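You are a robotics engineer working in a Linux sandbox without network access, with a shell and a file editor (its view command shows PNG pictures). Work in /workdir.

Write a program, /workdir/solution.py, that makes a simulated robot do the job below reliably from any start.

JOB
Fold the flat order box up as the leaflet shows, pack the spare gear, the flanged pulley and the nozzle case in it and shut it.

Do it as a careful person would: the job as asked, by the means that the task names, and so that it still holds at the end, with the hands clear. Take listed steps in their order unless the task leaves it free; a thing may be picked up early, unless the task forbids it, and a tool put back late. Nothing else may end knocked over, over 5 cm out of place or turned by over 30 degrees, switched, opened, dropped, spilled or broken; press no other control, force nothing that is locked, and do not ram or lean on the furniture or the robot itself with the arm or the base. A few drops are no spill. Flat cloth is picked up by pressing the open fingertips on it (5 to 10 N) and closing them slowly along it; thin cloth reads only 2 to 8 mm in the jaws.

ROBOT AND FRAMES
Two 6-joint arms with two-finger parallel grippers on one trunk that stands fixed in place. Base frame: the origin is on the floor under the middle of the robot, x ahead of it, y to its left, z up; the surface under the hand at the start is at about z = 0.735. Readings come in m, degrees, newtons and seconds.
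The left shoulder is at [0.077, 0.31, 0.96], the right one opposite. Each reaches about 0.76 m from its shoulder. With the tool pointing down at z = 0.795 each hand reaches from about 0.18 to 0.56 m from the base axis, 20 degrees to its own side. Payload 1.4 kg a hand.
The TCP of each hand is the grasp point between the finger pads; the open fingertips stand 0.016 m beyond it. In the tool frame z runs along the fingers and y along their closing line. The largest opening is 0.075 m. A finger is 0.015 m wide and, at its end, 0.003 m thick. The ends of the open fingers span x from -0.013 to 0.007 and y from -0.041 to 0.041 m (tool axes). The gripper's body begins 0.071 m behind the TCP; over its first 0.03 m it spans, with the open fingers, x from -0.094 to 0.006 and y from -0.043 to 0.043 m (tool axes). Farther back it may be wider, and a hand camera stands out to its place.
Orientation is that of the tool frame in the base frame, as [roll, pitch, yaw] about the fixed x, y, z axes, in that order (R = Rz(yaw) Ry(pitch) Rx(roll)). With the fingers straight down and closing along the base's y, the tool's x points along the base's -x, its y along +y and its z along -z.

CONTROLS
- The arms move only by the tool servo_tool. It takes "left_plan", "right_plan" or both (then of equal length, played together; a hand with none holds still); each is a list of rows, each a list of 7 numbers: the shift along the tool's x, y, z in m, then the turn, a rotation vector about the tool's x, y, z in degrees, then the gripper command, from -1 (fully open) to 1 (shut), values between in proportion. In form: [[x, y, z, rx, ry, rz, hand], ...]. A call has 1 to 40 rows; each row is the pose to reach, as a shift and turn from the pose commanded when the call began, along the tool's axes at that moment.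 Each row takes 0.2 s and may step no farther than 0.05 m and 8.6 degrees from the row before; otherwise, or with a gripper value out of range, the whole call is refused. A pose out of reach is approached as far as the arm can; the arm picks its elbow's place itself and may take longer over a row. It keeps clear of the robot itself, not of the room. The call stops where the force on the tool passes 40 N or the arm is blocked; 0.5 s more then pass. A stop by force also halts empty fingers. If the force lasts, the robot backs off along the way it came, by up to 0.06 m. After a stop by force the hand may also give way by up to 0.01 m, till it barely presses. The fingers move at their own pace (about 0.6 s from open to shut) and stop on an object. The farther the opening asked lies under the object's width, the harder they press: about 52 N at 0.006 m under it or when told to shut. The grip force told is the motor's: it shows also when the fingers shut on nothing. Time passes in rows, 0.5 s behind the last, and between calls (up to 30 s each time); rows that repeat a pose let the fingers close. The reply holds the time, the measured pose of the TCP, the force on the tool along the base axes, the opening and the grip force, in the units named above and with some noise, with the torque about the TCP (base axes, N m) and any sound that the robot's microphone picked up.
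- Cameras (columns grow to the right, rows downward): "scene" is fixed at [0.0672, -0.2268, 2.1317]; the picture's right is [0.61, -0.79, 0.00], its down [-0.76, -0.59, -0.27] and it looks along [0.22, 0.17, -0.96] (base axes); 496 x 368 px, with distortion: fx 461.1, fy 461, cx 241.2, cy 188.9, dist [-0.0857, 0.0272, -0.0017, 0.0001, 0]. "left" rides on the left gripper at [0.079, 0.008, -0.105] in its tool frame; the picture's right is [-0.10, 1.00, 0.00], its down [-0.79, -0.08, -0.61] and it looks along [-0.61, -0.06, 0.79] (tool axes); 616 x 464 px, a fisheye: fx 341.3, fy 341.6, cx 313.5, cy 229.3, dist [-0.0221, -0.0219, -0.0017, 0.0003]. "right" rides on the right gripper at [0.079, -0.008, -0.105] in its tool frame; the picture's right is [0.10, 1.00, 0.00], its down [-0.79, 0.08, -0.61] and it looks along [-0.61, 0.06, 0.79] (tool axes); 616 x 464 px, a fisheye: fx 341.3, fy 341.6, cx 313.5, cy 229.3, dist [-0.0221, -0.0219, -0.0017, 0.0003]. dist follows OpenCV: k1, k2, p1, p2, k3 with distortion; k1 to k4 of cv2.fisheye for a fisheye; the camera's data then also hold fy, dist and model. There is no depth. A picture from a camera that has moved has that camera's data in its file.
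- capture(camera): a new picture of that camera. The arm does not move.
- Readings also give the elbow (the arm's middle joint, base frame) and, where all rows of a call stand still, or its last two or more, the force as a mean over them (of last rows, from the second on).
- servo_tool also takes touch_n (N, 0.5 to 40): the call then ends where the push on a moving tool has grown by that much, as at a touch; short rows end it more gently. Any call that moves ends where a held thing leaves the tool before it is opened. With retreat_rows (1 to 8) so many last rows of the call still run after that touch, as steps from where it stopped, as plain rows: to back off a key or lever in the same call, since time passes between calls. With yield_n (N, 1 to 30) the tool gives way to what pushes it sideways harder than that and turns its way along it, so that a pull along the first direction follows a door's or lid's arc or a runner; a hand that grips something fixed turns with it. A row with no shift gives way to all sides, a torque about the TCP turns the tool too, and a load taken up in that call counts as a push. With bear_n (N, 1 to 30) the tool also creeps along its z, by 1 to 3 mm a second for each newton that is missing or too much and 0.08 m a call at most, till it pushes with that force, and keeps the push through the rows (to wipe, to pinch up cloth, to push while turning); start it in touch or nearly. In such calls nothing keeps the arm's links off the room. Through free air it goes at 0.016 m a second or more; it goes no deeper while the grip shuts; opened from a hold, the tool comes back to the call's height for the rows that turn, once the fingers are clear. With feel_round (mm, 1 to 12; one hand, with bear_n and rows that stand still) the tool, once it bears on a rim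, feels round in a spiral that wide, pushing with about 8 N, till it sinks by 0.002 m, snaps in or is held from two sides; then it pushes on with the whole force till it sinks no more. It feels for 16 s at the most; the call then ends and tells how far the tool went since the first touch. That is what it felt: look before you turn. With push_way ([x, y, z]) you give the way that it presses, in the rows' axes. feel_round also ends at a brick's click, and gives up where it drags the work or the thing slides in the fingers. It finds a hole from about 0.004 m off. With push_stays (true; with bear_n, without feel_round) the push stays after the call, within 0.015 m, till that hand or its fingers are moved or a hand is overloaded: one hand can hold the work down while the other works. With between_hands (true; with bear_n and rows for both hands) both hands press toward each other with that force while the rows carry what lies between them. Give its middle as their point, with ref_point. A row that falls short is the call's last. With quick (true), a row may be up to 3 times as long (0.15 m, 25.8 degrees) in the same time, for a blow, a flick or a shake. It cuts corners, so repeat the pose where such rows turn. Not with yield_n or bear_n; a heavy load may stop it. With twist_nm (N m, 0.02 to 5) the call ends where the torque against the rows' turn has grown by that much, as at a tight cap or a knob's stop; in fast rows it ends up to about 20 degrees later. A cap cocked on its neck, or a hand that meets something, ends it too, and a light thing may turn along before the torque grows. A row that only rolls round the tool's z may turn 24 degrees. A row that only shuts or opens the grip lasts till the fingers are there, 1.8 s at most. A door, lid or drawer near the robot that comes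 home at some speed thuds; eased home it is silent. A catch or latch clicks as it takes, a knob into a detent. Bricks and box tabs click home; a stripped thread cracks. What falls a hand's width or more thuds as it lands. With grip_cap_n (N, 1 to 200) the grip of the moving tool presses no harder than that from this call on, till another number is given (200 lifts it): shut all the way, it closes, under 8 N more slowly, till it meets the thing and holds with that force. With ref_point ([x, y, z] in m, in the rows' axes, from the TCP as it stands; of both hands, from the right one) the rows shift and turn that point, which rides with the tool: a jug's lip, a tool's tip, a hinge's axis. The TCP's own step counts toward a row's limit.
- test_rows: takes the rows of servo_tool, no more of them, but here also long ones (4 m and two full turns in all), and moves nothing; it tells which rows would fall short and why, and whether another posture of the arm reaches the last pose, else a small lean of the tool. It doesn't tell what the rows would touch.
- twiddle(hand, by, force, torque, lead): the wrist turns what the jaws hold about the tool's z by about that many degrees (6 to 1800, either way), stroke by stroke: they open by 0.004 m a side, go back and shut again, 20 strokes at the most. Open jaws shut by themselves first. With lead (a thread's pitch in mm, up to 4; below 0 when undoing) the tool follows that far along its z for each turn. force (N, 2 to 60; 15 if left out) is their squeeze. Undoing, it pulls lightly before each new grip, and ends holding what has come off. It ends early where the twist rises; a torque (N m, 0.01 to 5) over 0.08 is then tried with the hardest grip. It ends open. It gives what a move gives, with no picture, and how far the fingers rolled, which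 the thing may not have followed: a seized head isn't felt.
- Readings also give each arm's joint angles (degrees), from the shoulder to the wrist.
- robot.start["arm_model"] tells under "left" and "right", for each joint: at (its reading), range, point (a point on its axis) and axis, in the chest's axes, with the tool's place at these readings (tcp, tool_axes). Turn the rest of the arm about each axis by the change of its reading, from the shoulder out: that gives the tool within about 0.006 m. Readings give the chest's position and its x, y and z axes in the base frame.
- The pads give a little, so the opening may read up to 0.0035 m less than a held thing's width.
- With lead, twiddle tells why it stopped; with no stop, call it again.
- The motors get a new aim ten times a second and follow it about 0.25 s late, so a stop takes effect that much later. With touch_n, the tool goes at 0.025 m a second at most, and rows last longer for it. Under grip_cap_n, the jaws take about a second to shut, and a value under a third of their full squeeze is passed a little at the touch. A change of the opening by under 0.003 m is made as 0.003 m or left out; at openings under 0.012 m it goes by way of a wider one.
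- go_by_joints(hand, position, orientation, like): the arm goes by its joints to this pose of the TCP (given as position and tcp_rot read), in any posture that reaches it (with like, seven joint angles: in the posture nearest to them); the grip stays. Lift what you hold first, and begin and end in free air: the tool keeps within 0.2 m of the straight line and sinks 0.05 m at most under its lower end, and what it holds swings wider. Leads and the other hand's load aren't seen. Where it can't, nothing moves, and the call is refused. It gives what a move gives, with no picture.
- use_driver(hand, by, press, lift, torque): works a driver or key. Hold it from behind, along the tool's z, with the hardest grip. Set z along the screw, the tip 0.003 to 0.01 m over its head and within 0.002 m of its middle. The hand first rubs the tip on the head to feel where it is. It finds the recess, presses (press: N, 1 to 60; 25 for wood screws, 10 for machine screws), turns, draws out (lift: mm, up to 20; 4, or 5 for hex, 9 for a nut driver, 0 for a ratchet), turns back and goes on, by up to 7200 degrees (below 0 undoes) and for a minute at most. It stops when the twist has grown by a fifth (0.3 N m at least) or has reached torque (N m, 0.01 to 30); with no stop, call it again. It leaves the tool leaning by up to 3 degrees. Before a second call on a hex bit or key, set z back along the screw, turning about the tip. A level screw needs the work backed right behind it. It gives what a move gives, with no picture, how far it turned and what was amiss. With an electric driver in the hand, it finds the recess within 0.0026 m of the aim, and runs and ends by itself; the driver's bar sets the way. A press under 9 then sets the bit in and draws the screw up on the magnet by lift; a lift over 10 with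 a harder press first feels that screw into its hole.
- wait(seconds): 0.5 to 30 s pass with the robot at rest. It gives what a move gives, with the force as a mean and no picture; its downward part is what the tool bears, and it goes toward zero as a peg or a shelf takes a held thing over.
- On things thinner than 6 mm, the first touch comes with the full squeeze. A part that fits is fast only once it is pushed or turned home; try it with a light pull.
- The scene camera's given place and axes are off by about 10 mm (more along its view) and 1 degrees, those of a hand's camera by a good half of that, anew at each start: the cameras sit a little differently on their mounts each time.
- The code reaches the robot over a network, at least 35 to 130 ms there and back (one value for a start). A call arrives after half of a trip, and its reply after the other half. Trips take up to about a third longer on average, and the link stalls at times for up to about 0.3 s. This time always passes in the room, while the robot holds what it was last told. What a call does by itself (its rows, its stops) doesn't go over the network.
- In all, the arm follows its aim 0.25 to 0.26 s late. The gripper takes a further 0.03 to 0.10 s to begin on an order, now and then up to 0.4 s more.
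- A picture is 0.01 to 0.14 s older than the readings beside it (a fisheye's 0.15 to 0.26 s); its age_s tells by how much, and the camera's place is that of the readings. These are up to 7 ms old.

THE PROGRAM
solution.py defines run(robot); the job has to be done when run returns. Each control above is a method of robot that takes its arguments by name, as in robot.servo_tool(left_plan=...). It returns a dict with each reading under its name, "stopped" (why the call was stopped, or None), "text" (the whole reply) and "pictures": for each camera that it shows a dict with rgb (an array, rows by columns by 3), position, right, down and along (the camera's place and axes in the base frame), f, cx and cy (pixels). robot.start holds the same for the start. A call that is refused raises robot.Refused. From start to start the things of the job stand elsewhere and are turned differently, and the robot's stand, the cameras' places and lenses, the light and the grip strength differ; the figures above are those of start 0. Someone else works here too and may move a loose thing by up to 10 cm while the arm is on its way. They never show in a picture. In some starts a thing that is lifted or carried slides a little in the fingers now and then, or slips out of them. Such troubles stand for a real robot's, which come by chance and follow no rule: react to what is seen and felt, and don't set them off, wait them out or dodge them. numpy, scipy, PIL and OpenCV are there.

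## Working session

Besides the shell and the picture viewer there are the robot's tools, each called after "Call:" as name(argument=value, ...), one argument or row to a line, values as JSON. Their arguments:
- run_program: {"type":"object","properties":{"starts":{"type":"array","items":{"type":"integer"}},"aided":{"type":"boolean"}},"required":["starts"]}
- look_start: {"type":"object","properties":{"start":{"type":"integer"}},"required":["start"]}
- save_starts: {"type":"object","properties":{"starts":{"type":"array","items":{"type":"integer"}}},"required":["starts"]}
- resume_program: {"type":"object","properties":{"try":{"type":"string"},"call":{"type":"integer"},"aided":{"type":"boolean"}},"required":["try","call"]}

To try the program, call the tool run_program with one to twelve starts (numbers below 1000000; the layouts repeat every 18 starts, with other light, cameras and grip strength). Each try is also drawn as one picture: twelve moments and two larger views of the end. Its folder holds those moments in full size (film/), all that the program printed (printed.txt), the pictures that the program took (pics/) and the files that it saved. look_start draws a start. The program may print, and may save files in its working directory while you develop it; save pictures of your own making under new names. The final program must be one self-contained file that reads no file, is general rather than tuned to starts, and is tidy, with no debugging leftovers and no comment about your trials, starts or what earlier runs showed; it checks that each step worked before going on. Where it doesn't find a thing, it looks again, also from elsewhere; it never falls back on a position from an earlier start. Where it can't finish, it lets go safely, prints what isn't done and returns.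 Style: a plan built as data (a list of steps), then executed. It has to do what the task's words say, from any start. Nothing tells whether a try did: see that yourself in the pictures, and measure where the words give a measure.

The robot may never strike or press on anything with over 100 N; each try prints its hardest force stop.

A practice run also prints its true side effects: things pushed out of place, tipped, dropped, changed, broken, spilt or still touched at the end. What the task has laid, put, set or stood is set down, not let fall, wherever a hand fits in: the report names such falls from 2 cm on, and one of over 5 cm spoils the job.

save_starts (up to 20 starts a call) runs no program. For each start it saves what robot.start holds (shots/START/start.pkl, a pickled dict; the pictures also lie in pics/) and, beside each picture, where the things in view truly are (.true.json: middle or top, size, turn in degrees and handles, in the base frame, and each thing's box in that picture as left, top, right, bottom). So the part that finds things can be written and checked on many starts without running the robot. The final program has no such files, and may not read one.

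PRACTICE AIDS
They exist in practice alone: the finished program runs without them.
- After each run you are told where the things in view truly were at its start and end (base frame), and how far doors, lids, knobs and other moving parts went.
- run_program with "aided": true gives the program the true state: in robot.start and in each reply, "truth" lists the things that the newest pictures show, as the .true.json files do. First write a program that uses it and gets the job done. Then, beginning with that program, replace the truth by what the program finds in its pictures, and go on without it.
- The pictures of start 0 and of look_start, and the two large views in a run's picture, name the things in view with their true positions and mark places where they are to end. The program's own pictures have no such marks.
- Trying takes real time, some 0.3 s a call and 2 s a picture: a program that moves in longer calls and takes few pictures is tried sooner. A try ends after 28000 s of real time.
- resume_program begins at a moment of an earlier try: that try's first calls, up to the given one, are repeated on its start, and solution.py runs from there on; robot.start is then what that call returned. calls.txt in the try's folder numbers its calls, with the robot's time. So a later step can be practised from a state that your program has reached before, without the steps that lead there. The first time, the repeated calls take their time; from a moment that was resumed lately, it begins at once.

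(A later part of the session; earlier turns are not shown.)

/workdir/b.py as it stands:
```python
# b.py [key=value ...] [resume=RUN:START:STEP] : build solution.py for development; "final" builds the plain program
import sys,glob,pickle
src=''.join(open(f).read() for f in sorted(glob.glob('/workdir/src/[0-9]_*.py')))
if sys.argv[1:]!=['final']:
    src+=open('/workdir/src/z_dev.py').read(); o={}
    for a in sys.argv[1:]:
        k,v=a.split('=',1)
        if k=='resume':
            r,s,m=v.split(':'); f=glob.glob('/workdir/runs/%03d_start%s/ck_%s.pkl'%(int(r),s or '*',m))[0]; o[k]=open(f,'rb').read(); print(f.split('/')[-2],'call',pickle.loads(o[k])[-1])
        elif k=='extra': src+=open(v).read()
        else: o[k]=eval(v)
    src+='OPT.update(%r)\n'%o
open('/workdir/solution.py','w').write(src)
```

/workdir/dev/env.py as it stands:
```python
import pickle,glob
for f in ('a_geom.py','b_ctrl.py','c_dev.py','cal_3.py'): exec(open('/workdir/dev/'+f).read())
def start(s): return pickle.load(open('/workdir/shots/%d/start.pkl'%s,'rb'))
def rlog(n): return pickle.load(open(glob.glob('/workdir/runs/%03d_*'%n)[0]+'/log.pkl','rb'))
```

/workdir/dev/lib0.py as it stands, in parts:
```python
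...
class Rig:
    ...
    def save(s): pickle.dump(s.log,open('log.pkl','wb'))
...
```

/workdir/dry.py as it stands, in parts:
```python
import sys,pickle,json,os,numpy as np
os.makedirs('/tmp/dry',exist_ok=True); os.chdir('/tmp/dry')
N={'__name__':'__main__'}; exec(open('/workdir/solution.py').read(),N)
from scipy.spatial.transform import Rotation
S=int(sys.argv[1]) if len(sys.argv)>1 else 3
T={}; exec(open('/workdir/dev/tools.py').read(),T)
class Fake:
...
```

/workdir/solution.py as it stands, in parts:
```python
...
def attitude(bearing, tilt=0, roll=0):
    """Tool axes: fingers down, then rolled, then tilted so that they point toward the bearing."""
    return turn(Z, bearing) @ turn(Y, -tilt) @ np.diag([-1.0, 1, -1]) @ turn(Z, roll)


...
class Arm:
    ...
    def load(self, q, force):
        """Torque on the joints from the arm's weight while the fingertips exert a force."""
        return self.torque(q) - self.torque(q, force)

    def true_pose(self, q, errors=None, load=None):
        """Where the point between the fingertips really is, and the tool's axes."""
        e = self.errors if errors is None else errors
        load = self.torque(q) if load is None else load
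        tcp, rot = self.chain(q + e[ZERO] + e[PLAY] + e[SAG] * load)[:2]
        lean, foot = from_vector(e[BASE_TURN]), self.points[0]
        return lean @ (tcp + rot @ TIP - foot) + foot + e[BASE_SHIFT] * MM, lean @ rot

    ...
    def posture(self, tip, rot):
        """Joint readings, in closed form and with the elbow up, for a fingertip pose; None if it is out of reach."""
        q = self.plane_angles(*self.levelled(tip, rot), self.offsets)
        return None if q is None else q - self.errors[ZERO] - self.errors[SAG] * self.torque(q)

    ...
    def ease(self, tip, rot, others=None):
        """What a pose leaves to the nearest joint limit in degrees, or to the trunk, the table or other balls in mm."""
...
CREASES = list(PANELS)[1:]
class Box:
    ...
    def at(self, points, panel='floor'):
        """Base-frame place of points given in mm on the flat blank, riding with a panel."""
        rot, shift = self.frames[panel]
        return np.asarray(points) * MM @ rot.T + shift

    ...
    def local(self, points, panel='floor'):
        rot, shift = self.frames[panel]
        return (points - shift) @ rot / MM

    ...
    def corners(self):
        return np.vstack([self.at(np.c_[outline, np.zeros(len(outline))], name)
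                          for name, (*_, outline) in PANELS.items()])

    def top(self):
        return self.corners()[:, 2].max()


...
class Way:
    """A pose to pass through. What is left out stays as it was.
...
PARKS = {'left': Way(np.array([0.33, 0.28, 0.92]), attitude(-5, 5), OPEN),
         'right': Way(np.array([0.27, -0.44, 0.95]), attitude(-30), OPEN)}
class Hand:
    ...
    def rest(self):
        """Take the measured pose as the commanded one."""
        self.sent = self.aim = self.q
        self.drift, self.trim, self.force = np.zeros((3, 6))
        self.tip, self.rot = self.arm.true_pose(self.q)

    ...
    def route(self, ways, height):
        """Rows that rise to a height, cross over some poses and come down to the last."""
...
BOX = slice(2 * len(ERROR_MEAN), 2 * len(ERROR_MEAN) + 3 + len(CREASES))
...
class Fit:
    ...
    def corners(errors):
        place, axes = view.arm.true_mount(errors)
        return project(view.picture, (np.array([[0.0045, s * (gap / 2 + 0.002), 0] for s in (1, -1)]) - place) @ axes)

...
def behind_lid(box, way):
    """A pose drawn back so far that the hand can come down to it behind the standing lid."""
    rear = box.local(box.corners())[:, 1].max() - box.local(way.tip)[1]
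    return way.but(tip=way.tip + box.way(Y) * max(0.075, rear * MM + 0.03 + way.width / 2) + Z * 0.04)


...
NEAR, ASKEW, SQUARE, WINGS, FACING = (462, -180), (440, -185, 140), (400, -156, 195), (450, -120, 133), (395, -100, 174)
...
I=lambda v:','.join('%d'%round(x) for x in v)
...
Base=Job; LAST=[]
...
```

```bash
cd /workdir; python3 lg.py 103 | sed 's/.*\[13\]/[13]/' | cut -c1-700; python3 lg.py 103 37 14:18 | cut -c1-200; python3 lg.py 103 34 14:16 | cut -c1-200 | head -30
```

```text
[13] [14] b33 l30 fl1, [15] !r255:b+19l+19 ?r255.37 <RECOVER ['the box does not look as expected']> f93 b19 l17, f93 b20 l17, [14] b22 l28 fl2, b39 l33, !r291:l+8 b35, !r293:b+20l+22 ?r293.32 <RECOVER ['the box does not look as expected']> b23 l17, b23 l17, [14] b27 l29 fl0, b42 l33, [16] rw79, [17] b36 rw96, [18] lw85, [19] l25 lw92, [20] b38 l30 fl55, [21] [22] lw96, [23] [24] fl53, b47 l31, [25] l60, l63 fl72, b88 l88 fl88, [26] fl87, l92, <LEFT []>
[13] [14] b34 l30 fl1, [15] !r296:b+18l+20 ?r296.36 <RECOVER ['the box does not look as expected']> b17 l20, f93 b19 l17, [14] b15 l22, b20 l29 fl3, !r323:b-7l+7 b23 l27 fl2, !r337:b+15l+15 ?r337.39 <RECOVER ['the box does not look as expected']> b116 l20, !r348:b+72l-27 ?r348.43 b85 l118, !r348:b+41l+71 ?r348.44 b32 l48, !r350:l+11 ?r350.48 b65 l67, !r350:b+29l+30 ?r350.28 b27 l41, f95 b77 l13, !r352:b+46l-24 ?r352.62 !l355:b+7 ?l355.75 !r359:b+19l+25 ?r359.36 <RECOVER ['the box does not look as expected']> b14 l17, f93 b13 l18, [14] b10 l21, b15 l28 fl2, b17 l28 fl3, b18 l27 fl1, !r410:b+14l+12 ?r410.41 <RECOVER ['the box does not look as expected']> b26 l43, !r421:b-13l+14 b96 l3, !r421:b
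[13] [14] b32 l35 fl-2, [15] !r259:b+18l+22 ?r259.42 <RECOVER ['the box does not look as expected']> b19 l20, f93 b20 l19, [14] b24 l31 fl1, !r289:b+15l+18 ?r289.37 <RECOVER ['the box does not look as expected']> b85 l-1, !r300:b+21l-21 ?r300.66 b89 l27, !r300:b+25l+7 ?r300.30 b22 l31, b118 l55, !r302:b+95l+25 ?r302.43 b40 l36, [16] l33 rw78, [17] l28 rw95, [18] lw80, [19] lw91, [20] b34 l34 fl55, [21] [22] b29, !l382:l+8 !l388:l+8 [23] <RECOVER ['the left hand cannot reach [0.585, 0.196, 0.783]']> [24] b44 l38, [25] l62, l62 fl70, b87 l86 fl87, [26] fl86, l92, <LEFT []>
[13] [14] b26 l34 fl2, [15] !r290:b+16l+20 ?r290.42 <RECOVER ['the box does not look as expected']> b28 l50, !r301:b-8l+9 b120 l33, !r301:b+83l-7 ?r301.33 [16] ?l304.77 !r308:l+17 ?r308.66 <RECOVER ['the box does not look as expected']> rw1, !r319:l+19 rw1, !r319:l+19 rw1, !l322:l+17 ?l322.70 rw-2, !r325:l+20 ?r325.77 b23 l45 rw51, !r330:l+17rw+51 ?r330.73 l41, !r332:l+11rw+51 ?r332.77 b20 l35 rw91, !r337:l+8rw+91 [17] [18] lw80, [19] lw91, [20] b23 l39 fl43, !r360:l+7fl-8rw+91 b22 l38 fl52, !r368:rw+90 [21] !l375:rw+89 !l387:rw+89 [22] !l391:rw+88 !l396:l+9 !l403:l+9 [23] !l410:rw+88 ?l415.77 fl51, [24] fl48, !r427:l+7rw+88 b42 l38, !r433:fl-12 ?r433.72 [25] !l436:fl-12rw+88 fl53, !r439:l+7
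[13] [14] b33 l31 fl-4, !r257:b-7l+7 [15] !r260:b+17l+21 ?r260.42 <RECOVER ['the box does not look as expected']> b18 l17, b18 l17, [14] b22 l26 fl1, b22 l27 fl-0, b23 l27 fl0, !r312:b+14l+16 ?r312.52 <RECOVER ['the box does not look as expected']> b65 l46, !r323:b+51l-36 ?r323.50 b92 l15, !r323:b+79l-66 ?r323.27 b6 l104, !r325:b-8l+39 ?r325.41 b112 l21, !r325:b+98l-45 ?r325.29 b17 l55, b66 l23, !r327:b+48l-31 ?r327.59 l48, !r334:l+7 b34 l44, [16] b30 rw79, [17] rw95, [18] lw78, [19] lw88, lw97, [20] b30 l40 fl51, [21] [22] !l412:l+8 [23] <RECOVER ['the left hand cannot reach [0.573, 0.12, 0.79]']> [24] b43 l49 rw87, [25] l56, !l470:rbe-18 l62 fl70, b88 l87 fl88, [26] fl86, l93, <LEFT []>
[13] [14] b32 l35 fl2, [15] !r311:b+18l+23 ?r311.43 <RECOVER ['the box does not look as expected']> b17 l22, b17 l22, [14] b21 l34 fl-2, !r338:l+7 !r341:b-7l+10 b41 l39, [16] b37 l34 rw78, [17] rw94, [18] lw80, [19] lw93, [20] b35 l33 fl54, [21] [22] [23] [24] b44 l38, [25] l63, l63 fl68, b88 l89 fl88, [26] fl86, l91, <LEFT []>
14 raise the back wall and the lid (call 273, 624s) t=91 i=88
l275 n139 .92 rfe~89(4) lfe~89(4) | E -2,-3,0
r287 n161 .95 b~26 l~34 fl~2 rfe~89(4) lfe~89(4) | @406,-151,196 b=27 l=34 | E -4,-4,0 b-4 l+5
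15 stand the back wall up (call 287, 654s)
r290 n52 .42 rfe~89(4) lfe~89(5) | @397,-103,174 l=17 | E 1,3,3 b+16 l+20
RECOVER ['the box does not look as expected']
r301 n132 .89 b~28 l~50 rfe~89(6) lfe~89(6) | @374,9,178 l=49 t2 | E -4,1,-1 b-8 l+9
r301 n83 .33 b~120 l~33 rfe~89(6) lfe~89(6) | t2 | E 23,-113,-2 b+83 l-7
16 fold the right wing in (call 302, 698s) l=34
l304 n169 .77 rfe~89(6) lfe~89(6) | b=22 | E -4,-2,-1 b+4
r308 n89 .66 rfe~89(6) lfe~89(6) | @452,-116,134 | E -3,-4,0 l+17
RECOVER ['the box does not look as expected']
r319 n144 .83 rfe~90(6) rw~1(10) lfe~89(6) | E -4,-5,-1 l+19
r319 n144 .82 rfe~90(6) rw~1(10) lfe~89(6) | E -4,-5,-1 l+19
l322 n156 .70 rfe~90(6) rw~1(10) lfe~89(6) | E -3,-4,-1 b+4 l+17
r325 n77 .77 rfe~81(5) rw~-2(10) lfe~89(6) | i=90 | E -3,-4,0 l+20 rfe-8
r330 n109 .73 b~23 l~45 rfe~87(6) rw~51 lfe~81(6) | E -2,-4,-1 l+17 rfe-3 rw+51 lfe-8
r332 n113 .77 l~41 rfe~97(3) lfe~81(5) | E -2,-4,-1 l+11 rfe+8 rw+51 lfe-9
r337 n125 .85 b~20 l~35 rw~91(3) lfe~82(5) | E -1,-4,0 b-6 l+8 rfe+8 rw+91 lfe-8
17 set the right wing (call 337, 799s)
18 fold the left wing in (call 337, 799s)
r339 n84 .81 lfe~83(5) | E -2,-3,0 b-4 l+5 rfe+9 lfe-7
r344 n139 .89 lfe~82(5) lw~80 | @452,-118,134 fl=-4 lw=81 | E -3,-3,0 fl+6 rfe+8 lfe-7
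14 raise the back wall and the lid (call 279, 648s) t=91 i=88
l281 n145 .93 rfe~89(3) lfe~89(4) | E -1,3,0
r293 n155 .95 b~34 l~30 fl~1 rfe~89(4) lfe~89(4) | @406,-155,195 b=33 l=43 | E -4,3,1 l+3
15 stand the back wall up (call 293, 678s)
r296 n52 .36 rfe~89(4) lfe~89(5) | @396,-111,173 l=16 | E 1,10,1 b+18 l+20
RECOVER ['the box does not look as expected']
r307 n141 .97 b~17 l~20 rfe~89(6) lfe~89(6) | @392,-100,174 b=15 l=21 | E -5,2,1
r307 n138 .96 f~93 b~19 l~17 rfe~89(6) lfe~89(6) | E -4,2,1 f+3 l-4
14 raise the back wall and the lid (call 308, 722s)
l310 n160 .94 b~15 l~22 rfe~89(6) lfe~89(6) | E -3,3,1
r323 n175 .91 b~20 l~29 fl~3 rfe~89(6) lfe~89(6) | @404,-156,194 i=90 b=22 l=29 | E -1,3,1 b-7 l+7
r334 n156 .94 b~23 l~27 fl~2(3) rfe~89(6) lfe~89(6) | @408,-153,195 | E -4,1,0 l+3
r337 n52 .39 rfe~89(6) lfe~89(6) | @398,-109,173 l=16 | E -6,11,2 b+15 l+15
RECOVER ['the box does not look as expected']
r348 n73 .43 b~116 l~20 rfe~89(6) lfe~89(6) | @365,42,173 b=40 l=51 rbe=85 | E -81,-14,-23 b+72 l-27
r348 n104 .44 b~85 l~118 rfe~89(6) lfe~90(6) | E 35,-138,1 b+41 l+71
r350 n77 .48 b~32 l~48 rfe~89(6) lfe~89(6) | @349,41,162 b=34 l=40 | E -83,-33,24 b-4 l+11
r350 n48 .28 b~65(5) l~67(5) rfe~89(6) lfe~89(6) | E 51,-150,3 b+29 l+30
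r352 n125 .96 b~27 l~41 rfe~89(6) lfe~89(7) | @372,33,179 b=28 rbe=83 | E -4,2,0 b-3 l+3 fl+4
r352 n95 .62 f~95 b~77 l~13(3) rfe~88(4) lfe~91(6) | E 2,-138,0 f+6 b+46 l-24
l355 n169 .75 rfe~89(6) lfe~89(7) | b=21 l=30 | E -5,2,1 b+7
r359 n47 .36 rfe~89(7) lfe~89(7) | @401,-99,174 l=20 | E -5,8,1 b+19 l+25 fl+4
RECOVER ['the box does not look as expected']
r370 n141 .94 b~14 l~17 rfe~89(7) lfe~89(7) | @401,-96,174 t=90 b=10 | E -5,3,0
r370 n148 .95 f~93 b~13 l~18 rfe~89(7) lfe~89(7) | E -6,1,1 f+3
14 raise the back wall and the lid (call 371, 889s)
l373 n154 .95 b~10 l~21 rfe~89(7) lfe~89(7) | E -5,2,1 t+3 fl+4
r386 n181 .91 b~15 l~28 fl~2 rfe~89(7) lfe~89(7) | @408,-154,195 b=17 l=28 | E -2,2,0 b-5 l+5
r397 n151 .91 b~17 l~28 fl~3(3) rfe~89(7) lfe~89(7) | @415,-149,195 | E -6,0,0 l+5
r407 n172 .90 b~18 l~27 fl~1 rfe~89(7) lfe~89(7) | @418,-147,195 | E -6,-1,0 l+4
```

```bash
cd /workdir; sed -n '/^def clear/,/^def /p' dev/tools.py | cut -c1-260; cat > /tmp/r1.py <<'E'
import pickle,sys,os
T={}; exec(open('/workdir/dev/tools.py').read(),T)
os.chdir('/tmp/dry'); exec(open('/workdir/solution.py').read())
class R: start=pickle.load(open('/workdir/shots/3/start.pkl','rb'))
j=Base(R); h=j.right
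for ang in (dict(back=32,lid=33,flap=0),dict(back=32,lid=33,flap=54)):
    j.belief.mean[BOX]=np.r_[FACING,[dict(front=90,top=90,inner=89,right_side=90,left_side=90,**ang).get(k.replace(' ','_'),0) for k in CREASES]]
    h.q=h.arm.posture(PARKS['right'].tip,PARKS['right'].rot); h.rest(); b=j.box
    w=behind_lid(b,Way(b.at([0,133,-1],'lid'),attitude(b.yaw-90,58,90),0)); print(ang,'top',b.top(),I(b.local(b.corners())[:,1:].max(0)))
    for q,wd,_ in copy(h).route([w],b.top()+0.035):
        t,r=h.arm.true_pose(q); print(I(b.local(t)),I(q),{k:round(v) for k,v in T['clear'](b,t,r,0.001,25).items()},'%.0f'%h.arm.ease(t,r))
E
python3 /tmp/r1.py
```

```text
def clear(b,tip,rot,w,lim=12):
    """mm clearances under lim: {(part,panel):d}"""
    out={}
    for n,(p,h) in hulls(w).items():
        W=p@rot.T+tip; m=W[:,0]>0.27
        if m.any() and (W[m,2].min()-TABLE)/MM<lim: out[n,'table']=(W[m,2].min()-TABLE)/MM
    if b is not None:
      for name in PANELS:
        L=(b.at(PP[name],name)-tip)@rot
        for n,(p,h) in hulls(w).items():
            m=((L>p.min(0)-lim*MM)&(L<p.max(0)+lim*MM)).all(1)
            if m.any():
                d=(L[m]@h.equations[:,:3].T+h.equations[:,3]).max(1).min()/MM
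                if d<lim: out[n,name]=d
    return out
def low(tip,rot,w):
{'back': 32, 'lid': 33, 'flap': 0} top 0.9253439067442164 195,190
89,351,225 -33,5,100,75,91,-3 {} 13
79,336,216 -32,9,98,76,85,-6 {} 12
69,321,207 -32,13,97,77,79,-10 {} 11
59,306,199 -31,17,95,78,73,-14 {} 10
50,292,192 -31,21,94,79,68,-18 {} 9
40,277,186 -30,25,92,80,62,-22 {} 8
31,263,180 -30,29,91,81,56,-25 {} 7
21,250,175 -29,33,89,82,50,-29 {} 6
11,237,170 -29,37,88,83,44,-33 {} 5
0,225,165 -28,40,86,84,39,-37 {} 4
0,225,147 -28,42,88,80,39,-37 {} 8
0,225,129 -28,44,89,77,39,-37 {} 11
0,225,110 -28,46,90,74,39,-37 {} 14
0,225,92 -28,49,91,72,39,-37 {} 16
0,225,74 -28,51,91,69,39,-37 {} 19
{'back': 32, 'lid': 33, 'flap': 54} top 0.9254628758352246 178,190
89,351,225 -33,5,100,75,91,-3 {} 13
77,332,216 -32,9,98,76,84,-6 {} 12
66,313,209 -31,13,97,77,77,-10 {} 11
55,294,202 -30,17,95,78,71,-14 {} 10
45,276,197 -29,21,94,79,64,-18 {} 9
34,258,193 -28,25,92,80,57,-22 {} 8
23,240,190 -27,29,91,82,51,-26 {} 6
12,224,188 -27,33,89,83,44,-30 {} 5
0,208,185 -26,37,87,84,37,-34 {} 4
0,208,167 -26,38,89,80,37,-34 {} 8
0,208,148 -26,40,91,77,38,-34 {('f+1', 'lid'): 23, ('f-1', 'lid'): 22, ('f+1', 'flap'): 25, ('f-1', 'flap'): 23} 11
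0,208,130 -26,42,92,74,38,-34 {} 14
0,208,111 -26,44,93,71,38,-34 {} 17
0,208,92 -26,47,94,68,38,-34 {} 20
0,208,74 -26,49,94,65,38,-34 {} 23
```

```bash
cd /workdir; sed -n 306,312p runs/103_start39/calls.txt | cut -c1-200; python3 b.py verbose=1 halt=1 resume=103:39:15
```

```text
306 720.6 s servo_tool
307 723.9 s servo_tool
308 724.0 s capture
309 730.4 s servo_tool
310 736.2 s servo_tool
311 736.2 s capture
312 737.9 s servo_tool
103_start39 call 308
```

View /workdir/runs/103_start39/pics/311_right.png

```text
The path /workdir/runs/103_start39/pics/311_right.png does not exist. Please provide a valid path.
```

```bash
cd /workdir; ls runs/103_start39/pics/3[0-2]*.png | tr '\n' ' '; python3 - <<'E'
from PIL import Image
import glob
fs=sorted(glob.glob('/workdir/runs/103_start39/pics/3[01]*_right.png'))[-2:]; print(fs)
ims=[Image.open(f) for f in fs]
W=Image.new('RGB',(1232,464)); [W.paste(im,(616*i,0)) for i,im in enumerate(ims)]; W.save('/workdir/m0.png')
E
```

```text
runs/103_start39/pics/305_left.png runs/103_start39/pics/307_left.png runs/103_start39/pics/329_left.png []
```

Call:
resume_program(
  try="103_start39",
  call=308,
  aided=true,
)

```text
start 39: the program ran to its end; ended at 734 s after 7 calls; force stops 0; side effects: order box front is still touched; order box inner is still touched; order box flap is still touched; picture: runs/104_start39/film.png
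truly, at the start (base frame, m): flat order box middle [0.489, -0.182, 0.736], turned 177.0 degrees; spare gear middle [0.403, 0.12, 0.754], turned -78.0 degrees; flat order box inside top [0.489, -0.184, 0.738], turned 177.0 degrees; flanged pulley middle [0.484, 0.138, 0.754], turned -78.0 degrees; nozzle case middle [0.565, 0.156, 0.754], turned -74.0 degrees; flat order box right side middle [0.373, -0.176, 0.736], turned to 0.0 degrees (shut 90.0, open 0.0); flat order box right front ear middle [0.379, -0.074, 0.736], turned to -0.0 degrees (shut 90.0, open 0.0); flat order box right back ear middle [0.368, -0.276, 0.736], turned to 0.0 degrees (shut 90.0, open 0.0); flat order box front wall middle [0.494, -0.082, 0.736], turned to -0.0 degrees (shut 90.0, open 0.0); flat order box wall top middle [0.496, -0.054, 0.736], turned to -0.0 degrees (shut 90.0, open 0.0); flat order box inner wall middle [0.497, -0.028, 0.736], turned to 0.0 degrees (shut 90.0, open 0.0); flat order box back wall middle [0.483, -0.283, 0.736], turned to -0.0 degrees (shut 90.0, open 0.0); flat order box right lid wing middle [0.373, -0.376, 0.736], turned to 0.0 degrees (shut 90.0, open 0.0); flat order box left side middle [0.604, -0.189, 0.736], turned to 0.0 degrees (shut 90.0, open 0.0); flat order box left front ear middle [0.61, -0.087, 0.736], turned to -0.0 degrees (shut 90.0, open 0.0); flat order box lid middle [0.478, -0.378, 0.736], turned to 0.0 degrees (shut 90.0, open 0.0)
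truly, at the end (base frame, m): flat order box middle [0.398, -0.1, 0.737], turned 175.0 degrees; spare gear middle [0.403, 0.12, 0.754], turned -78.0 degrees; flat order box inside top [0.398, -0.102, 0.739], turned 175.0 degrees; flanged pulley middle [0.484, 0.138, 0.754], turned -78.0 degrees; nozzle case middle [0.565, 0.156, 0.754], turned -74.0 degrees; flat order box inner wall middle [0.405, -0.03, 0.761], turned to 89.6 degrees (shut 90.0, open 0.0); flat order box front wall middle [0.405, -0.023, 0.761], turned to 89.5 degrees (shut 90.0, open 0.0); flat order box wall top middle [0.405, -0.026, 0.784], turned to 91.1 degrees (shut 90.0, open 0.0); flat order box lid flap middle [0.373, -0.369, 0.816], turned to 0.0 degrees (shut 90.0, open 0.0); flat order box right front ear middle [0.343, -0.021, 0.761], turned to 89.6 degrees (shut 90.0, open 0.0); flat order box lid middle [0.381, -0.288, 0.776], turned to 17.4 degrees (shut 90.0, open 0.0); flat order box right side middle [0.307, -0.091, 0.761], turned to 89.3 degrees (shut 90.0, open 0.0); flat order box left lid wing middle [0.485, -0.3, 0.778], turned to 0.2 degrees (shut 90.0, open 0.0); flat order box right lid wing middle [0.275, -0.28, 0.778], turned to 0.0 degrees (shut 90.0, open 0.0); flat order box left side middle [0.489, -0.108, 0.761], turned to 89.8 degrees (shut 90.0, open 0.0); flat order box back wall middle [0.389, -0.2, 0.741], turned to 8.1 degrees (shut 90.0, open 0.0)
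truly, parts that move: flat order box right side turns from 90 (shut) to 0 (open) degrees: 0 at the start, 0 to 149.4 on the way, 89.3 at the end; flat order box right front ear turns from 90 (shut) to 0 (open) degrees: -0 at the start, -28.3 to 157 on the way, 89.6 at the end; flat order box right back ear turns from 90 (shut) to 0 (open) degrees: 0 at the start, -28.5 to 159.2 on the way, 83.8 at the end; flat order box front wall turns from 90 (shut) to 0 (open) degrees: -0 at the start, -8.4 to 91.4 on the way, 89.5 at the end; flat order box wall top turns from 90 (shut) to 0 (open) degrees: -0 at the start, -0.2 to 99 on the way, 91.1 at the end; flat order box inner wall turns from 90 (shut) to 0 (open) degrees: 0 at the start, -0.7 to 111.3 on the way, 89.6 at the end; flat order box back wall turns from 90 (shut) to 0 (open) degrees: -0 at the start, -0.8 to 78.9 on the way, 8.1 at the end; flat order box right lid wing turns from 90 (shut) to 0 (open) degrees: 0 at the start, 0 to 0 on the way, 0 at the end
```

```bash
cd /workdir; cut -c1-200 runs/104_start39/log.txt; python3 - <<'E'
from PIL import Image
import glob
fs=sorted(glob.glob('/workdir/runs/104_start39/pics/*.png'))[-2:]; print(fs)
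ims=[Image.open(f) for f in fs]
W=Image.new('RGB',(1232,464)); [W.paste(im,(616*i,0)) for i,im in enumerate(ims)]; W.save('/workdir/m0.png')
E
```

```text
15 stand the back wall up (call 311, 725s) 
     l -32,-118,21 e -4,-6,1 F -1,0,-10 R 0,-1,10 w9 @398,-100,175 
     r 1,221,72 e -1,-2,1 F -1,0,1 R 1,0,0 w0 l=17 
  r314 n48 .44 lfe~89(5) |  | E -1,1,0 b+19 l+22
  RECOVER ['the box does not look as expected'] 
TROUBLE halt 
['/workdir/runs/104_start39/pics/360_right.png', '/workdir/runs/104_start39/pics/361_scene.png']
```

View /workdir/m0.png

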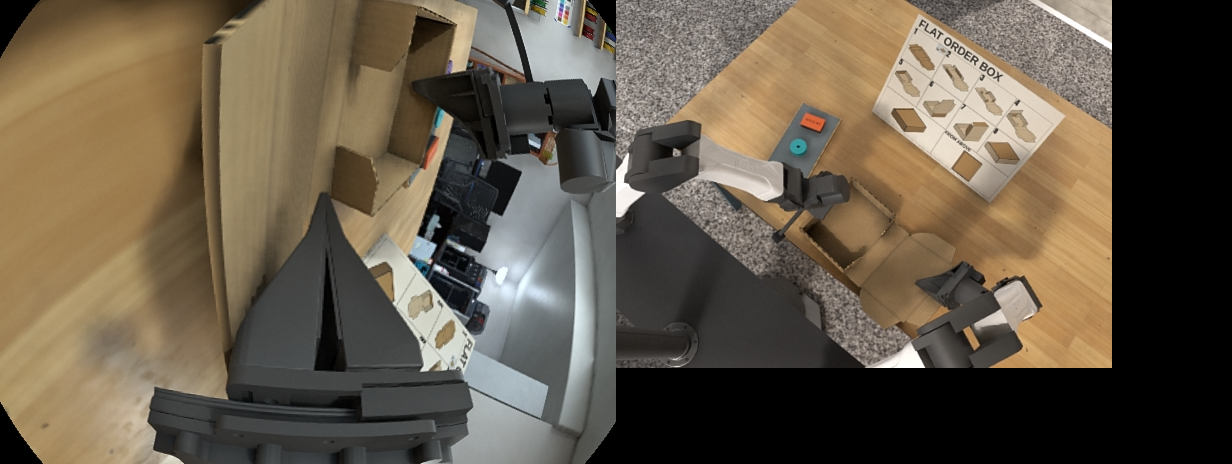

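```bash
cd /workdir && wc -l src/*.py && cat src/1_geom.py
```

```text
   385 src/1_geom.py
   258 src/2_move.py
   452 src/3_see.py
   619 src/4_steps.py
   376 src/5_plan.py
   109 src/z_dev.py
  2199 total
"""Fold up a flat mailer box, pack three parts in it and shut it.

The hand cameras keep a model of the box (its place and the angle of every crease) and of the arms' errors up to
date. PLAN lists the steps, each with the place where the box has to lie and the check that tells it is done.
"""
import re
from contextlib import suppress
from copy import copy
from dataclasses import dataclass, replace
from itertools import dropwhile, product

import cv2
import numpy as np
from scipy.ndimage import gaussian_filter1d, maximum_filter, maximum_filter1d, minimum_filter1d
from scipy.spatial import ConvexHull
from scipy.spatial.transform import Rotation

TABLE = 0.735
HANDS = ('left', 'right')
X, Y, Z = np.eye(3)
MM = 1e-3


# ---------------------------------------------------------------- geometry

def unit(v):
    return v / np.linalg.norm(v, axis=-1, keepdims=True)


def turn(axis, degrees):
    """Rotation matrix about a unit axis."""
    x, y, z = axis
    k = np.array([[0, -z, y], [z, 0, -x], [-y, x, 0]])
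    a = np.radians(degrees)
    return np.eye(3) + np.sin(a) * k + (1 - np.cos(a)) * k @ k


def from_vector(w):
    size = np.linalg.norm(w)
    return turn(w / size, size) if size > 1e-12 else np.eye(3)


def to_vector(rot):
    w = np.array([rot[2, 1] - rot[1, 2], rot[0, 2] - rot[2, 0], rot[1, 0] - rot[0, 1]]) / 2
    sine, cosine = np.linalg.norm(w), (np.trace(rot) - 1) / 2
    if cosine < -0.99:
        return Rotation.from_matrix(rot).as_rotvec(degrees=True)
    return w * np.degrees(np.arctan2(sine, cosine)) / max(sine, 1e-12)


def heading(v):
    return np.degrees(np.arctan2(v[1], v[0]))


def wrap(degrees):
    return (degrees + 180) % 360 - 180


def polar(degrees):
    return np.array([np.cos(np.radians(degrees)), np.sin(np.radians(degrees))])


def between(first, last, count):
    return [np.add(first, np.subtract(last, first) * (part + 1) / count) for part in range(count)]


def frame(closing, pointing):
    """Tool axes from the fingers' closing line and the way they point."""
    return np.array([np.cross(closing, pointing), closing, pointing]).T


def attitude(bearing, tilt=0, roll=0):
    """Tool axes: fingers down, then rolled, then tilted so that they point toward the bearing."""
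    return turn(Z, bearing) @ turn(Y, -tilt) @ np.diag([-1.0, 1, -1]) @ turn(Z, roll)


# ---------------------------------------------------------------- the arms

JOINTS = [0, 1, 3, 4, 5, 6]
TIP = np.array([0, 0, 0.016])
WRIST, WRIST_LINK = np.array([-0.044, 0, -0.182]), 0.074
BULK = np.array([[79, 0, -125, 26], [-44, 0, -182, 36], [-84, 35, -100, 12], [-84, -35, -100, 12],
                 [0, 35, -100, 12], [0, -35, -100, 12]]) * MM
HAND = np.array([(x, y, -100, 24) for x in (-74, -42, -10) for y in (-26, 0, 26)]
                + [(-44, 0, z, 36) for z in (-110, -146, -182)] + [(78, 0, -128, 26), (40, 0, -130, 20)]
                + [(-1, 0, -5, 12), (-8, 0, -25, 19), (-12, 0, -55, 28), (-36, 0, -62, 28)]) * MM
TRUNK_FRONT, TRUNK_TOP, SHOULDER = 0.17, 0.91, 0.05
OPEN = 0.075
STIFFNESS = np.radians([80, 80, 80, 10, 10, 10])
FRICTION = np.array([0.15, 0.55, 0.3, 0.33, 0.3, 0.25])

# What the readings leave out, per arm: mean and spread of each group of errors.
ERRORS = {
    'zero': ([0] * 6, [0.8, 1, 1.2, 2.5, 2.5, 2.5]),
    'play': ([0] * 6, [0.08, 0.1, 0.12, 0.25, 0.25, 0.3]),
    'sag': ([0, 0.1, 0.04, 0.4, 0.3, 0], [1e-4, 0.04, 0.08, 0.4, 0.6, 1e-4]),
    'base shift': ([0] * 3, [7, 5, 3]),
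    'base turn': ([0.2, -1, 0], [0.4, 0.6, 0.3]),
    'lens shift': ([0] * 3, [4, 4, 4]),
    'lens turn': ([0] * 3, [0.6, 0.6, 0.6]),
}
ERROR_MEAN, ERROR_SPREAD = (np.concatenate(part) for part in zip(*ERRORS.values()))
ZERO, PLAY, SAG, BASE_SHIFT, BASE_TURN, LENS_SHIFT, LENS_TURN = (
    slice(end - len(mean), end) for (mean, _), end in
    zip(ERRORS.values(), np.cumsum([len(mean) for mean, _ in ERRORS.values()])))


def read_pose(reply, hand):
    rot = Rotation.from_euler('xyz', reply[hand + '_tcp_rot'], degrees=True).as_matrix()
    return np.array(reply[hand + '_position']), rot


def lens_pose(picture):
    axes = np.array([picture['right'], picture['down'], picture['along']]).T
    return np.array(picture['position']), Rotation.from_matrix(axes).as_matrix()


def space_between(balls, others):
    return (np.linalg.norm((balls[:, None] - others)[..., :3], axis=2) - (balls[:, None] + others)[..., 3]).min()


class Arm:
    """Kinematics of one arm, as read and as corrected by the estimated errors."""

    def __init__(self, start, hand):
        model = start['arm_model'][hand]
        origin, axes = np.array(start['chest position']), np.array(start['chest axes']).T
        self.home = np.array(model['at'])[JOINTS]
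        self.low, self.high = np.array(model['range'])[JOINTS].T
        self.points = np.array(model['point'])[JOINTS] @ axes.T + origin
        self.axes = unit(np.array(model['axis'])[JOINTS] @ axes.T)
        self.tcp = axes @ model['tcp'] + origin
        self.rot = Rotation.from_matrix(axes @ np.array(model['tool_axes']).T).as_matrix()
        place, rot = lens_pose(start['pictures'][hand])
        self.mount = self.rot.T @ (place - self.tcp), self.rot.T @ rot
        self.errors = ERROR_MEAN.copy()
        self.offsets = np.r_[(self.home - self.plane_angles(self.tcp + self.rot @ TIP, self.rot, np.zeros(6)))[:5], 0]

    def chain(self, q):
        """TCP, tool axes, and a point on each joint's axis with its direction."""
        rot, shift, points, axes = np.eye(3), np.zeros(3), [], []
        for point, axis, angle in zip(self.points, self.axes, q - self.home):
            points.append(rot @ point + shift)
            axes.append(rot @ axis)
            rot = rot @ turn(axis, angle)
            shift = points[-1] - rot @ point
        return rot @ self.tcp + shift, rot @ self.rot, np.array(points), np.array(axes)

    def torque(self, q, force=None):
        """Torque on the joints from the arm's weight, or from a force and a moment at the fingertips."""
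        tcp, rot, points, axes = self.chain(q)
        if force is not None:
            return np.hstack([np.cross(axes, tcp + rot @ TIP - points), axes]) @ force
        centres = np.array([points[0], points[1:3].mean(0), points[2:4].mean(0), points[4], points[5],
                            tcp + rot @ [-0.035, 0, -0.1]])
        weights = -9.81 * np.array([0, 1.47, 0.98, 0.47, 0.4, 0.6])
        levers = np.array([weights[j:] @ (centres[j:] - points[j]) for j in range(6)])
        return (axes * np.cross(levers, Z)).sum(1)

    def load(self, q, force):
        """Torque on the joints from the arm's weight while the fingertips exert a force."""
        return self.torque(q) - self.torque(q, force)

    def true_pose(self, q, errors=None, load=None):
        """Where the point between the fingertips really is, and the tool's axes."""
        e = self.errors if errors is None else errors
        load = self.torque(q) if load is None else load
        tcp, rot = self.chain(q + e[ZERO] + e[PLAY] + e[SAG] * load)[:2]
        lean, foot = from_vector(e[BASE_TURN]), self.points[0]
        return lean @ (tcp + rot @ TIP - foot) + foot + e[BASE_SHIFT] * MM, lean @ rot

    def true_mount(self, errors=None):
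        """The camera's place and axes in the tool frame, from the point between the fingertips."""
        e = self.errors if errors is None else errors
        return self.mount[0] - TIP + e[LENS_SHIFT] * MM, self.mount[1] @ from_vector(e[LENS_TURN])

    def solve(self, place, rot, q):
        """Joint angles for a TCP pose as read, and how far they miss it."""
        for _ in range(40):
            tcp, now, points, axes = self.chain(q)
            miss = np.r_[place - tcp, 0.2 * np.radians(to_vector(rot @ now.T))]
            if np.linalg.norm(miss) < 1e-5:
                break
            jac = np.hstack([np.cross(axes, tcp - points), 0.2 * axes])
            step = np.degrees(np.linalg.solve(jac @ jac.T + 1e-5 * np.eye(6), jac @ miss))
            q = np.clip(q + step * min(1, 20 / np.abs(step).max()), self.low - 8, self.high + 8)
        return q, np.linalg.norm(miss)

    def posture(self, tip, rot):
        """Joint readings, in closed form and with the elbow up, for a fingertip pose; None if it is out of reach."""
        q = self.plane_angles(*self.levelled(tip, rot), self.offsets)
        return None if q is None else q - self.errors[ZERO] - self.errors[SAG] * self.torque(q)

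    def levelled(self, tip, rot):
        """A true fingertip pose, as it would be if the arm's foot stood where it is read."""
        lean, foot = from_vector(self.errors[BASE_TURN]), self.points[0]
        return lean.T @ (tip - foot - self.errors[BASE_SHIFT] * MM) + foot, lean.T @ rot

    def plane_angles(self, tip, rot, offsets):
        foot, shoulder, elbow, wrist = self.points[:4]
        centre = tip + rot @ WRIST
        bearing = heading(centre - foot)
        ahead, aside, up = turn(Z, -bearing) @ rot[:, 2]
        pitch = np.arctan2(ahead, -up)
        out = np.hypot(*(centre - foot)[:2]) - np.hypot(*(shoulder - foot)[:2]) - WRIST_LINK * np.sin(pitch)
        high = centre[2] - shoulder[2] + WRIST_LINK * np.cos(pitch)
        upper, fore, span = np.linalg.norm(elbow - shoulder), np.linalg.norm(wrist - elbow), np.hypot(out, high)
        if not 0.08 < span < upper + fore - 0.003:
            return None
        rise = np.arctan2(high, out) + np.arccos((upper ** 2 + span ** 2 - fore ** 2) / (2 * upper * span))
        bend = np.arccos((span ** 2 - upper ** 2 - fore ** 2) / (2 * upper * fore))
        side = np.sign(self.axes[0, 2])
        q = np.r_[side * bearing, np.degrees([-rise, bend, rise - bend - pitch, -side * np.arcsin(aside)]), 0] + offsets
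        rest = self.chain(q)[1].T @ rot
        q[5] += heading(rest[:, 0]) * np.sign(self.axes[5] @ self.rot[:, 2])
        return q

    def ease(self, tip, rot, others=None):
        """What a pose leaves to the nearest joint limit in degrees, or to the trunk, the table or other balls in mm."""
        q = self.posture(tip, rot)
        if q is None:
            return -99
        points = self.chain(q)[2]
        balls = np.vstack([np.c_[tip + BULK[:, :3] @ rot.T, BULK[:, 3]], np.r_[points[3], 0.04]])
        ahead, _, above = balls[:, :3].T - balls[:, 3]
        room = min(np.maximum(ahead - TRUNK_FRONT, above - TRUNK_TOP).min(), 3 * (above.min() - TABLE) + 0.015,
                   space_between(balls, np.r_[points[1], SHOULDER][None]))
        if others is not None:
            room = min(room, space_between(self.hull(q), others) - 0.015)
        return min((q - self.low).min(), (self.high - q).min(), q[2] - 25, room / MM)

    def hull(self, q):
        """Balls (centre, radius) that cover the arm and its hand."""
        tcp, rot, (foot, shoulder, elbow, wrist, knuckle, _), _ = self.chain(q)
        tip = tcp + rot @ TIP
        crook = elbow + 0.06 * np.cross(unit(wrist - elbow), unit(np.cross(Z, shoulder - foot)))
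        line = np.c_[[shoulder, elbow, crook, wrist, tip + rot @ WRIST], [0.04, 0.04, 0.055, 0.04, 0.04]]
        balls = [ball for a, b in zip(line, line[1:]) for ball in np.linspace(a, b, 6, endpoint=False)]
        balls.append(np.r_[line[-1, :3] + 1.45 * (knuckle - line[-1, :3]), 0.036])
        return np.vstack([balls, np.c_[tip + HAND[:, :3] @ rot.T, HAND[:, 3]]])

    def true_hull(self, q):
        return self.hull(q + self.errors[ZERO]) + np.r_[self.errors[BASE_SHIFT] * MM, 0]

    def solve_true(self, tip, rot, q, force=np.zeros(6)):
        """Joint readings at which the fingertips really have this pose, and how far they miss it."""
        e, (tip, rot) = self.errors, self.levelled(tip, rot)
        real, miss = self.solve(tip - rot @ TIP, rot, q + e[ZERO])
        return real - e[ZERO] - e[PLAY] - e[SAG] * self.load(real, force), miss


# ---------------------------------------------------------------- the box

CARD = 3.0


def mirrored(half):
    return half + [(-x, y) for x, y in reversed(half)]


def box_panels():
    """name: (parent, a point on the crease, the way the flat panel extends from it, outline), in mm.

    The box's frame lies under the middle of its floor, x toward its right side and y toward its lid.
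    """
    panels = {
        'floor': (None, (0, 0), (0, 1), mirrored([(91.5, -76.5), (91.5, 76.5)])),
        'front': ('floor', (0, -76.5), (0, -1), mirrored([(93, -124.5), (93, -76.5)])),
        'top': ('front', (0, -124.5), (0, -1), mirrored([(89.5, -131.5), (89.5, -124.5)])),
        'inner': ('top', (0, -131.5), (0, -1), mirrored([(33, -177.7), (34, -181.5), (68, -181.5), (69, -177.7),
                                                         (86.5, -177.7), (89.5, -131.5)])),
        'back': ('floor', (0, 76.5), (0, 1), mirrored([(91.4, 76.5), (91.4, 124.5)])),
        'lid': ('back', (0, 124.5), (0, 1), mirrored([(87, 124.5), (87, 266.3)])),
        'flap': ('lid', (0, 266.3), (0, 1), mirrored([(81, 266.3), (70, 305.5)])),
    }
    for side, s in (('right', 1), ('left', -1)):
        for name, (parent, (px, py), (dx, dy), outline) in {
            'side': ('floor', (91.5, 0), (1, 0), [(91.5, -73), (139.4, -73), (139.4, 73.4), (91.5, 73.4)]),
            'front ear': (side + ' side', (117, -73), (0, -1),
                          [(95.3, -132.4), (128, -132.4), (138.2, -113), (138.2, -73), (95.3, -73)]),
            'back ear': (side + ' side', (116, 73.4), (0, 1),
                         [(94.1, 73.4), (137.3, 73.4), (137.3, 110), (126.5, 129.5), (94.1, 129.5)]),
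            'wing': ('lid', (87, 195), (1, 0), [(87, 132), (97, 135), (107, 144), (117, 159), (125.6, 175),
                                                (125.6, 244), (87, 258.5)]),
        }.items():
            panels[side + ' ' + name] = (parent, (s * px, py), (s * dx, dy), [(s * x, y) for x, y in outline][::s])
    return panels


PANELS = box_panels()
CREASES = list(PANELS)[1:]


class Box:
    """The box's place on the table and the angles of its creases."""

    def __init__(self, state):
        self.state = np.array(state, float)
        self.origin = np.array([state[0] * MM, state[1] * MM, TABLE])
        self.yaw = state[2]
        self.rot = turn(Z, self.yaw)
        self.angle = dict(zip(CREASES, state[3:]))
        self.frames = {'floor': (self.rot, self.origin)}
        for name in CREASES:
            parent, (px, py), (dx, dy), _ = PANELS[name]
            rot, shift = self.frames[parent]
            pivot = np.array([px, py, CARD / 2]) * MM
            folded = rot @ turn((dy, -dx, 0), self.angle[name])
            self.frames[name] = folded, shift + (rot - folded) @ pivot

    def at(self, points, panel='floor'):
        """Base-frame place of points given in mm on the flat blank, riding with a panel."""
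        rot, shift = self.frames[panel]
        return np.asarray(points) * MM @ rot.T + shift

    def way(self, direction, panel='floor'):
        return self.frames[panel][0] @ direction

    def local(self, points, panel='floor'):
        rot, shift = self.frames[panel]
        return (points - shift) @ rot / MM

    def bent(self, angles):
        return Box(np.r_[self.state[:3], [angles.get(name, self.angle[name]) for name in CREASES]])

    def offset(self, place):
        """The way from here to a place (x and y in mm, and a yaw if it matters), as a shift and a turn."""
        return np.r_[np.subtract(place[:2], self.state[:2]), wrap(place[2] - self.yaw) if len(place) > 2 else 0]

    def toward(self, place, part=1):
        return Box(np.r_[self.state[:3] + part * self.offset(place), self.state[3:]])

    def hinge(self, panel, along=0):
        """A point on a panel's crease, the way the panel would extend if flat, its parent's normal, the axis."""
        parent, (px, py), (dx, dy), _ = PANELS[panel]
        axis = np.array([dy, -dx, 0])
        return (self.at([px, py, CARD / 2] + along * axis, parent),
                *(self.way(direction, parent) for direction in ([dx, dy, 0], Z, axis)))

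    def twists(self):
        """How points shift and turn with each value of the state."""
        lines = [(self.origin, Z)] + [self.hinge(name)[::3] for name in CREASES]
        points, axes = (np.array(part) for part in zip(*lines))
        return np.r_[np.eye(6)[:2] * MM, np.radians(np.c_[np.cross(points, axes), axes])]

    def middle(self, panel):
        return self.at([*np.mean(PANELS[panel][3], 0), CARD / 2], panel)

    def corners(self):
        return np.vstack([self.at(np.c_[outline, np.zeros(len(outline))], name)
                          for name, (*_, outline) in PANELS.items()])

    def top(self):
        return self.corners()[:, 2].max()


# ---------------------------------------------------------------- cameras

def project(picture, points):
    """Pixels of points given in the camera's own axes."""
    k = picture['dist']
    if picture['model'] == 'fisheye':
        radius = np.hypot(points[..., 0], points[..., 1]) + 1e-12
        angle = np.minimum(np.arctan2(radius, points[..., 2]), 1.4)
        a2 = angle * angle
        scale = angle * (1 + a2 * (k[0] + a2 * (k[1] + a2 * (k[2] + a2 * k[3])))) / radius
        x, y = points[..., 0] * scale, points[..., 1] * scale
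    else:
        a, b = points[..., 0] / points[..., 2], points[..., 1] / points[..., 2]
        r2 = a * a + b * b
        gain = 1 + r2 * (k[0] + r2 * (k[1] + r2 * k[4]))
        x = a * gain + 2 * k[2] * a * b + k[3] * (r2 + 2 * a * a)
        y = b * gain + k[2] * (r2 + 2 * b * b) + 2 * k[3] * a * b
    return np.stack([picture['f'] * x + picture['cx'], picture['fy'] * y + picture['cy']], -1)


def sight_lines(picture, pixels):
    """Directions, in a hand camera's own axes, of its pixels."""
    k = picture['dist']
    x, y = (pixels[..., 0] - picture['cx']) / picture['f'], (pixels[..., 1] - picture['cy']) / picture['fy']
    angle = bent = np.hypot(x, y) + 1e-12
    for _ in range(8):
        a2 = angle * angle
        angle = bent / (1 + a2 * (k[0] + a2 * (k[1] + a2 * (k[2] + a2 * k[3]))))
    return np.stack([x / bent * np.sin(angle), y / bent * np.sin(angle), np.cos(angle)], -1)
```

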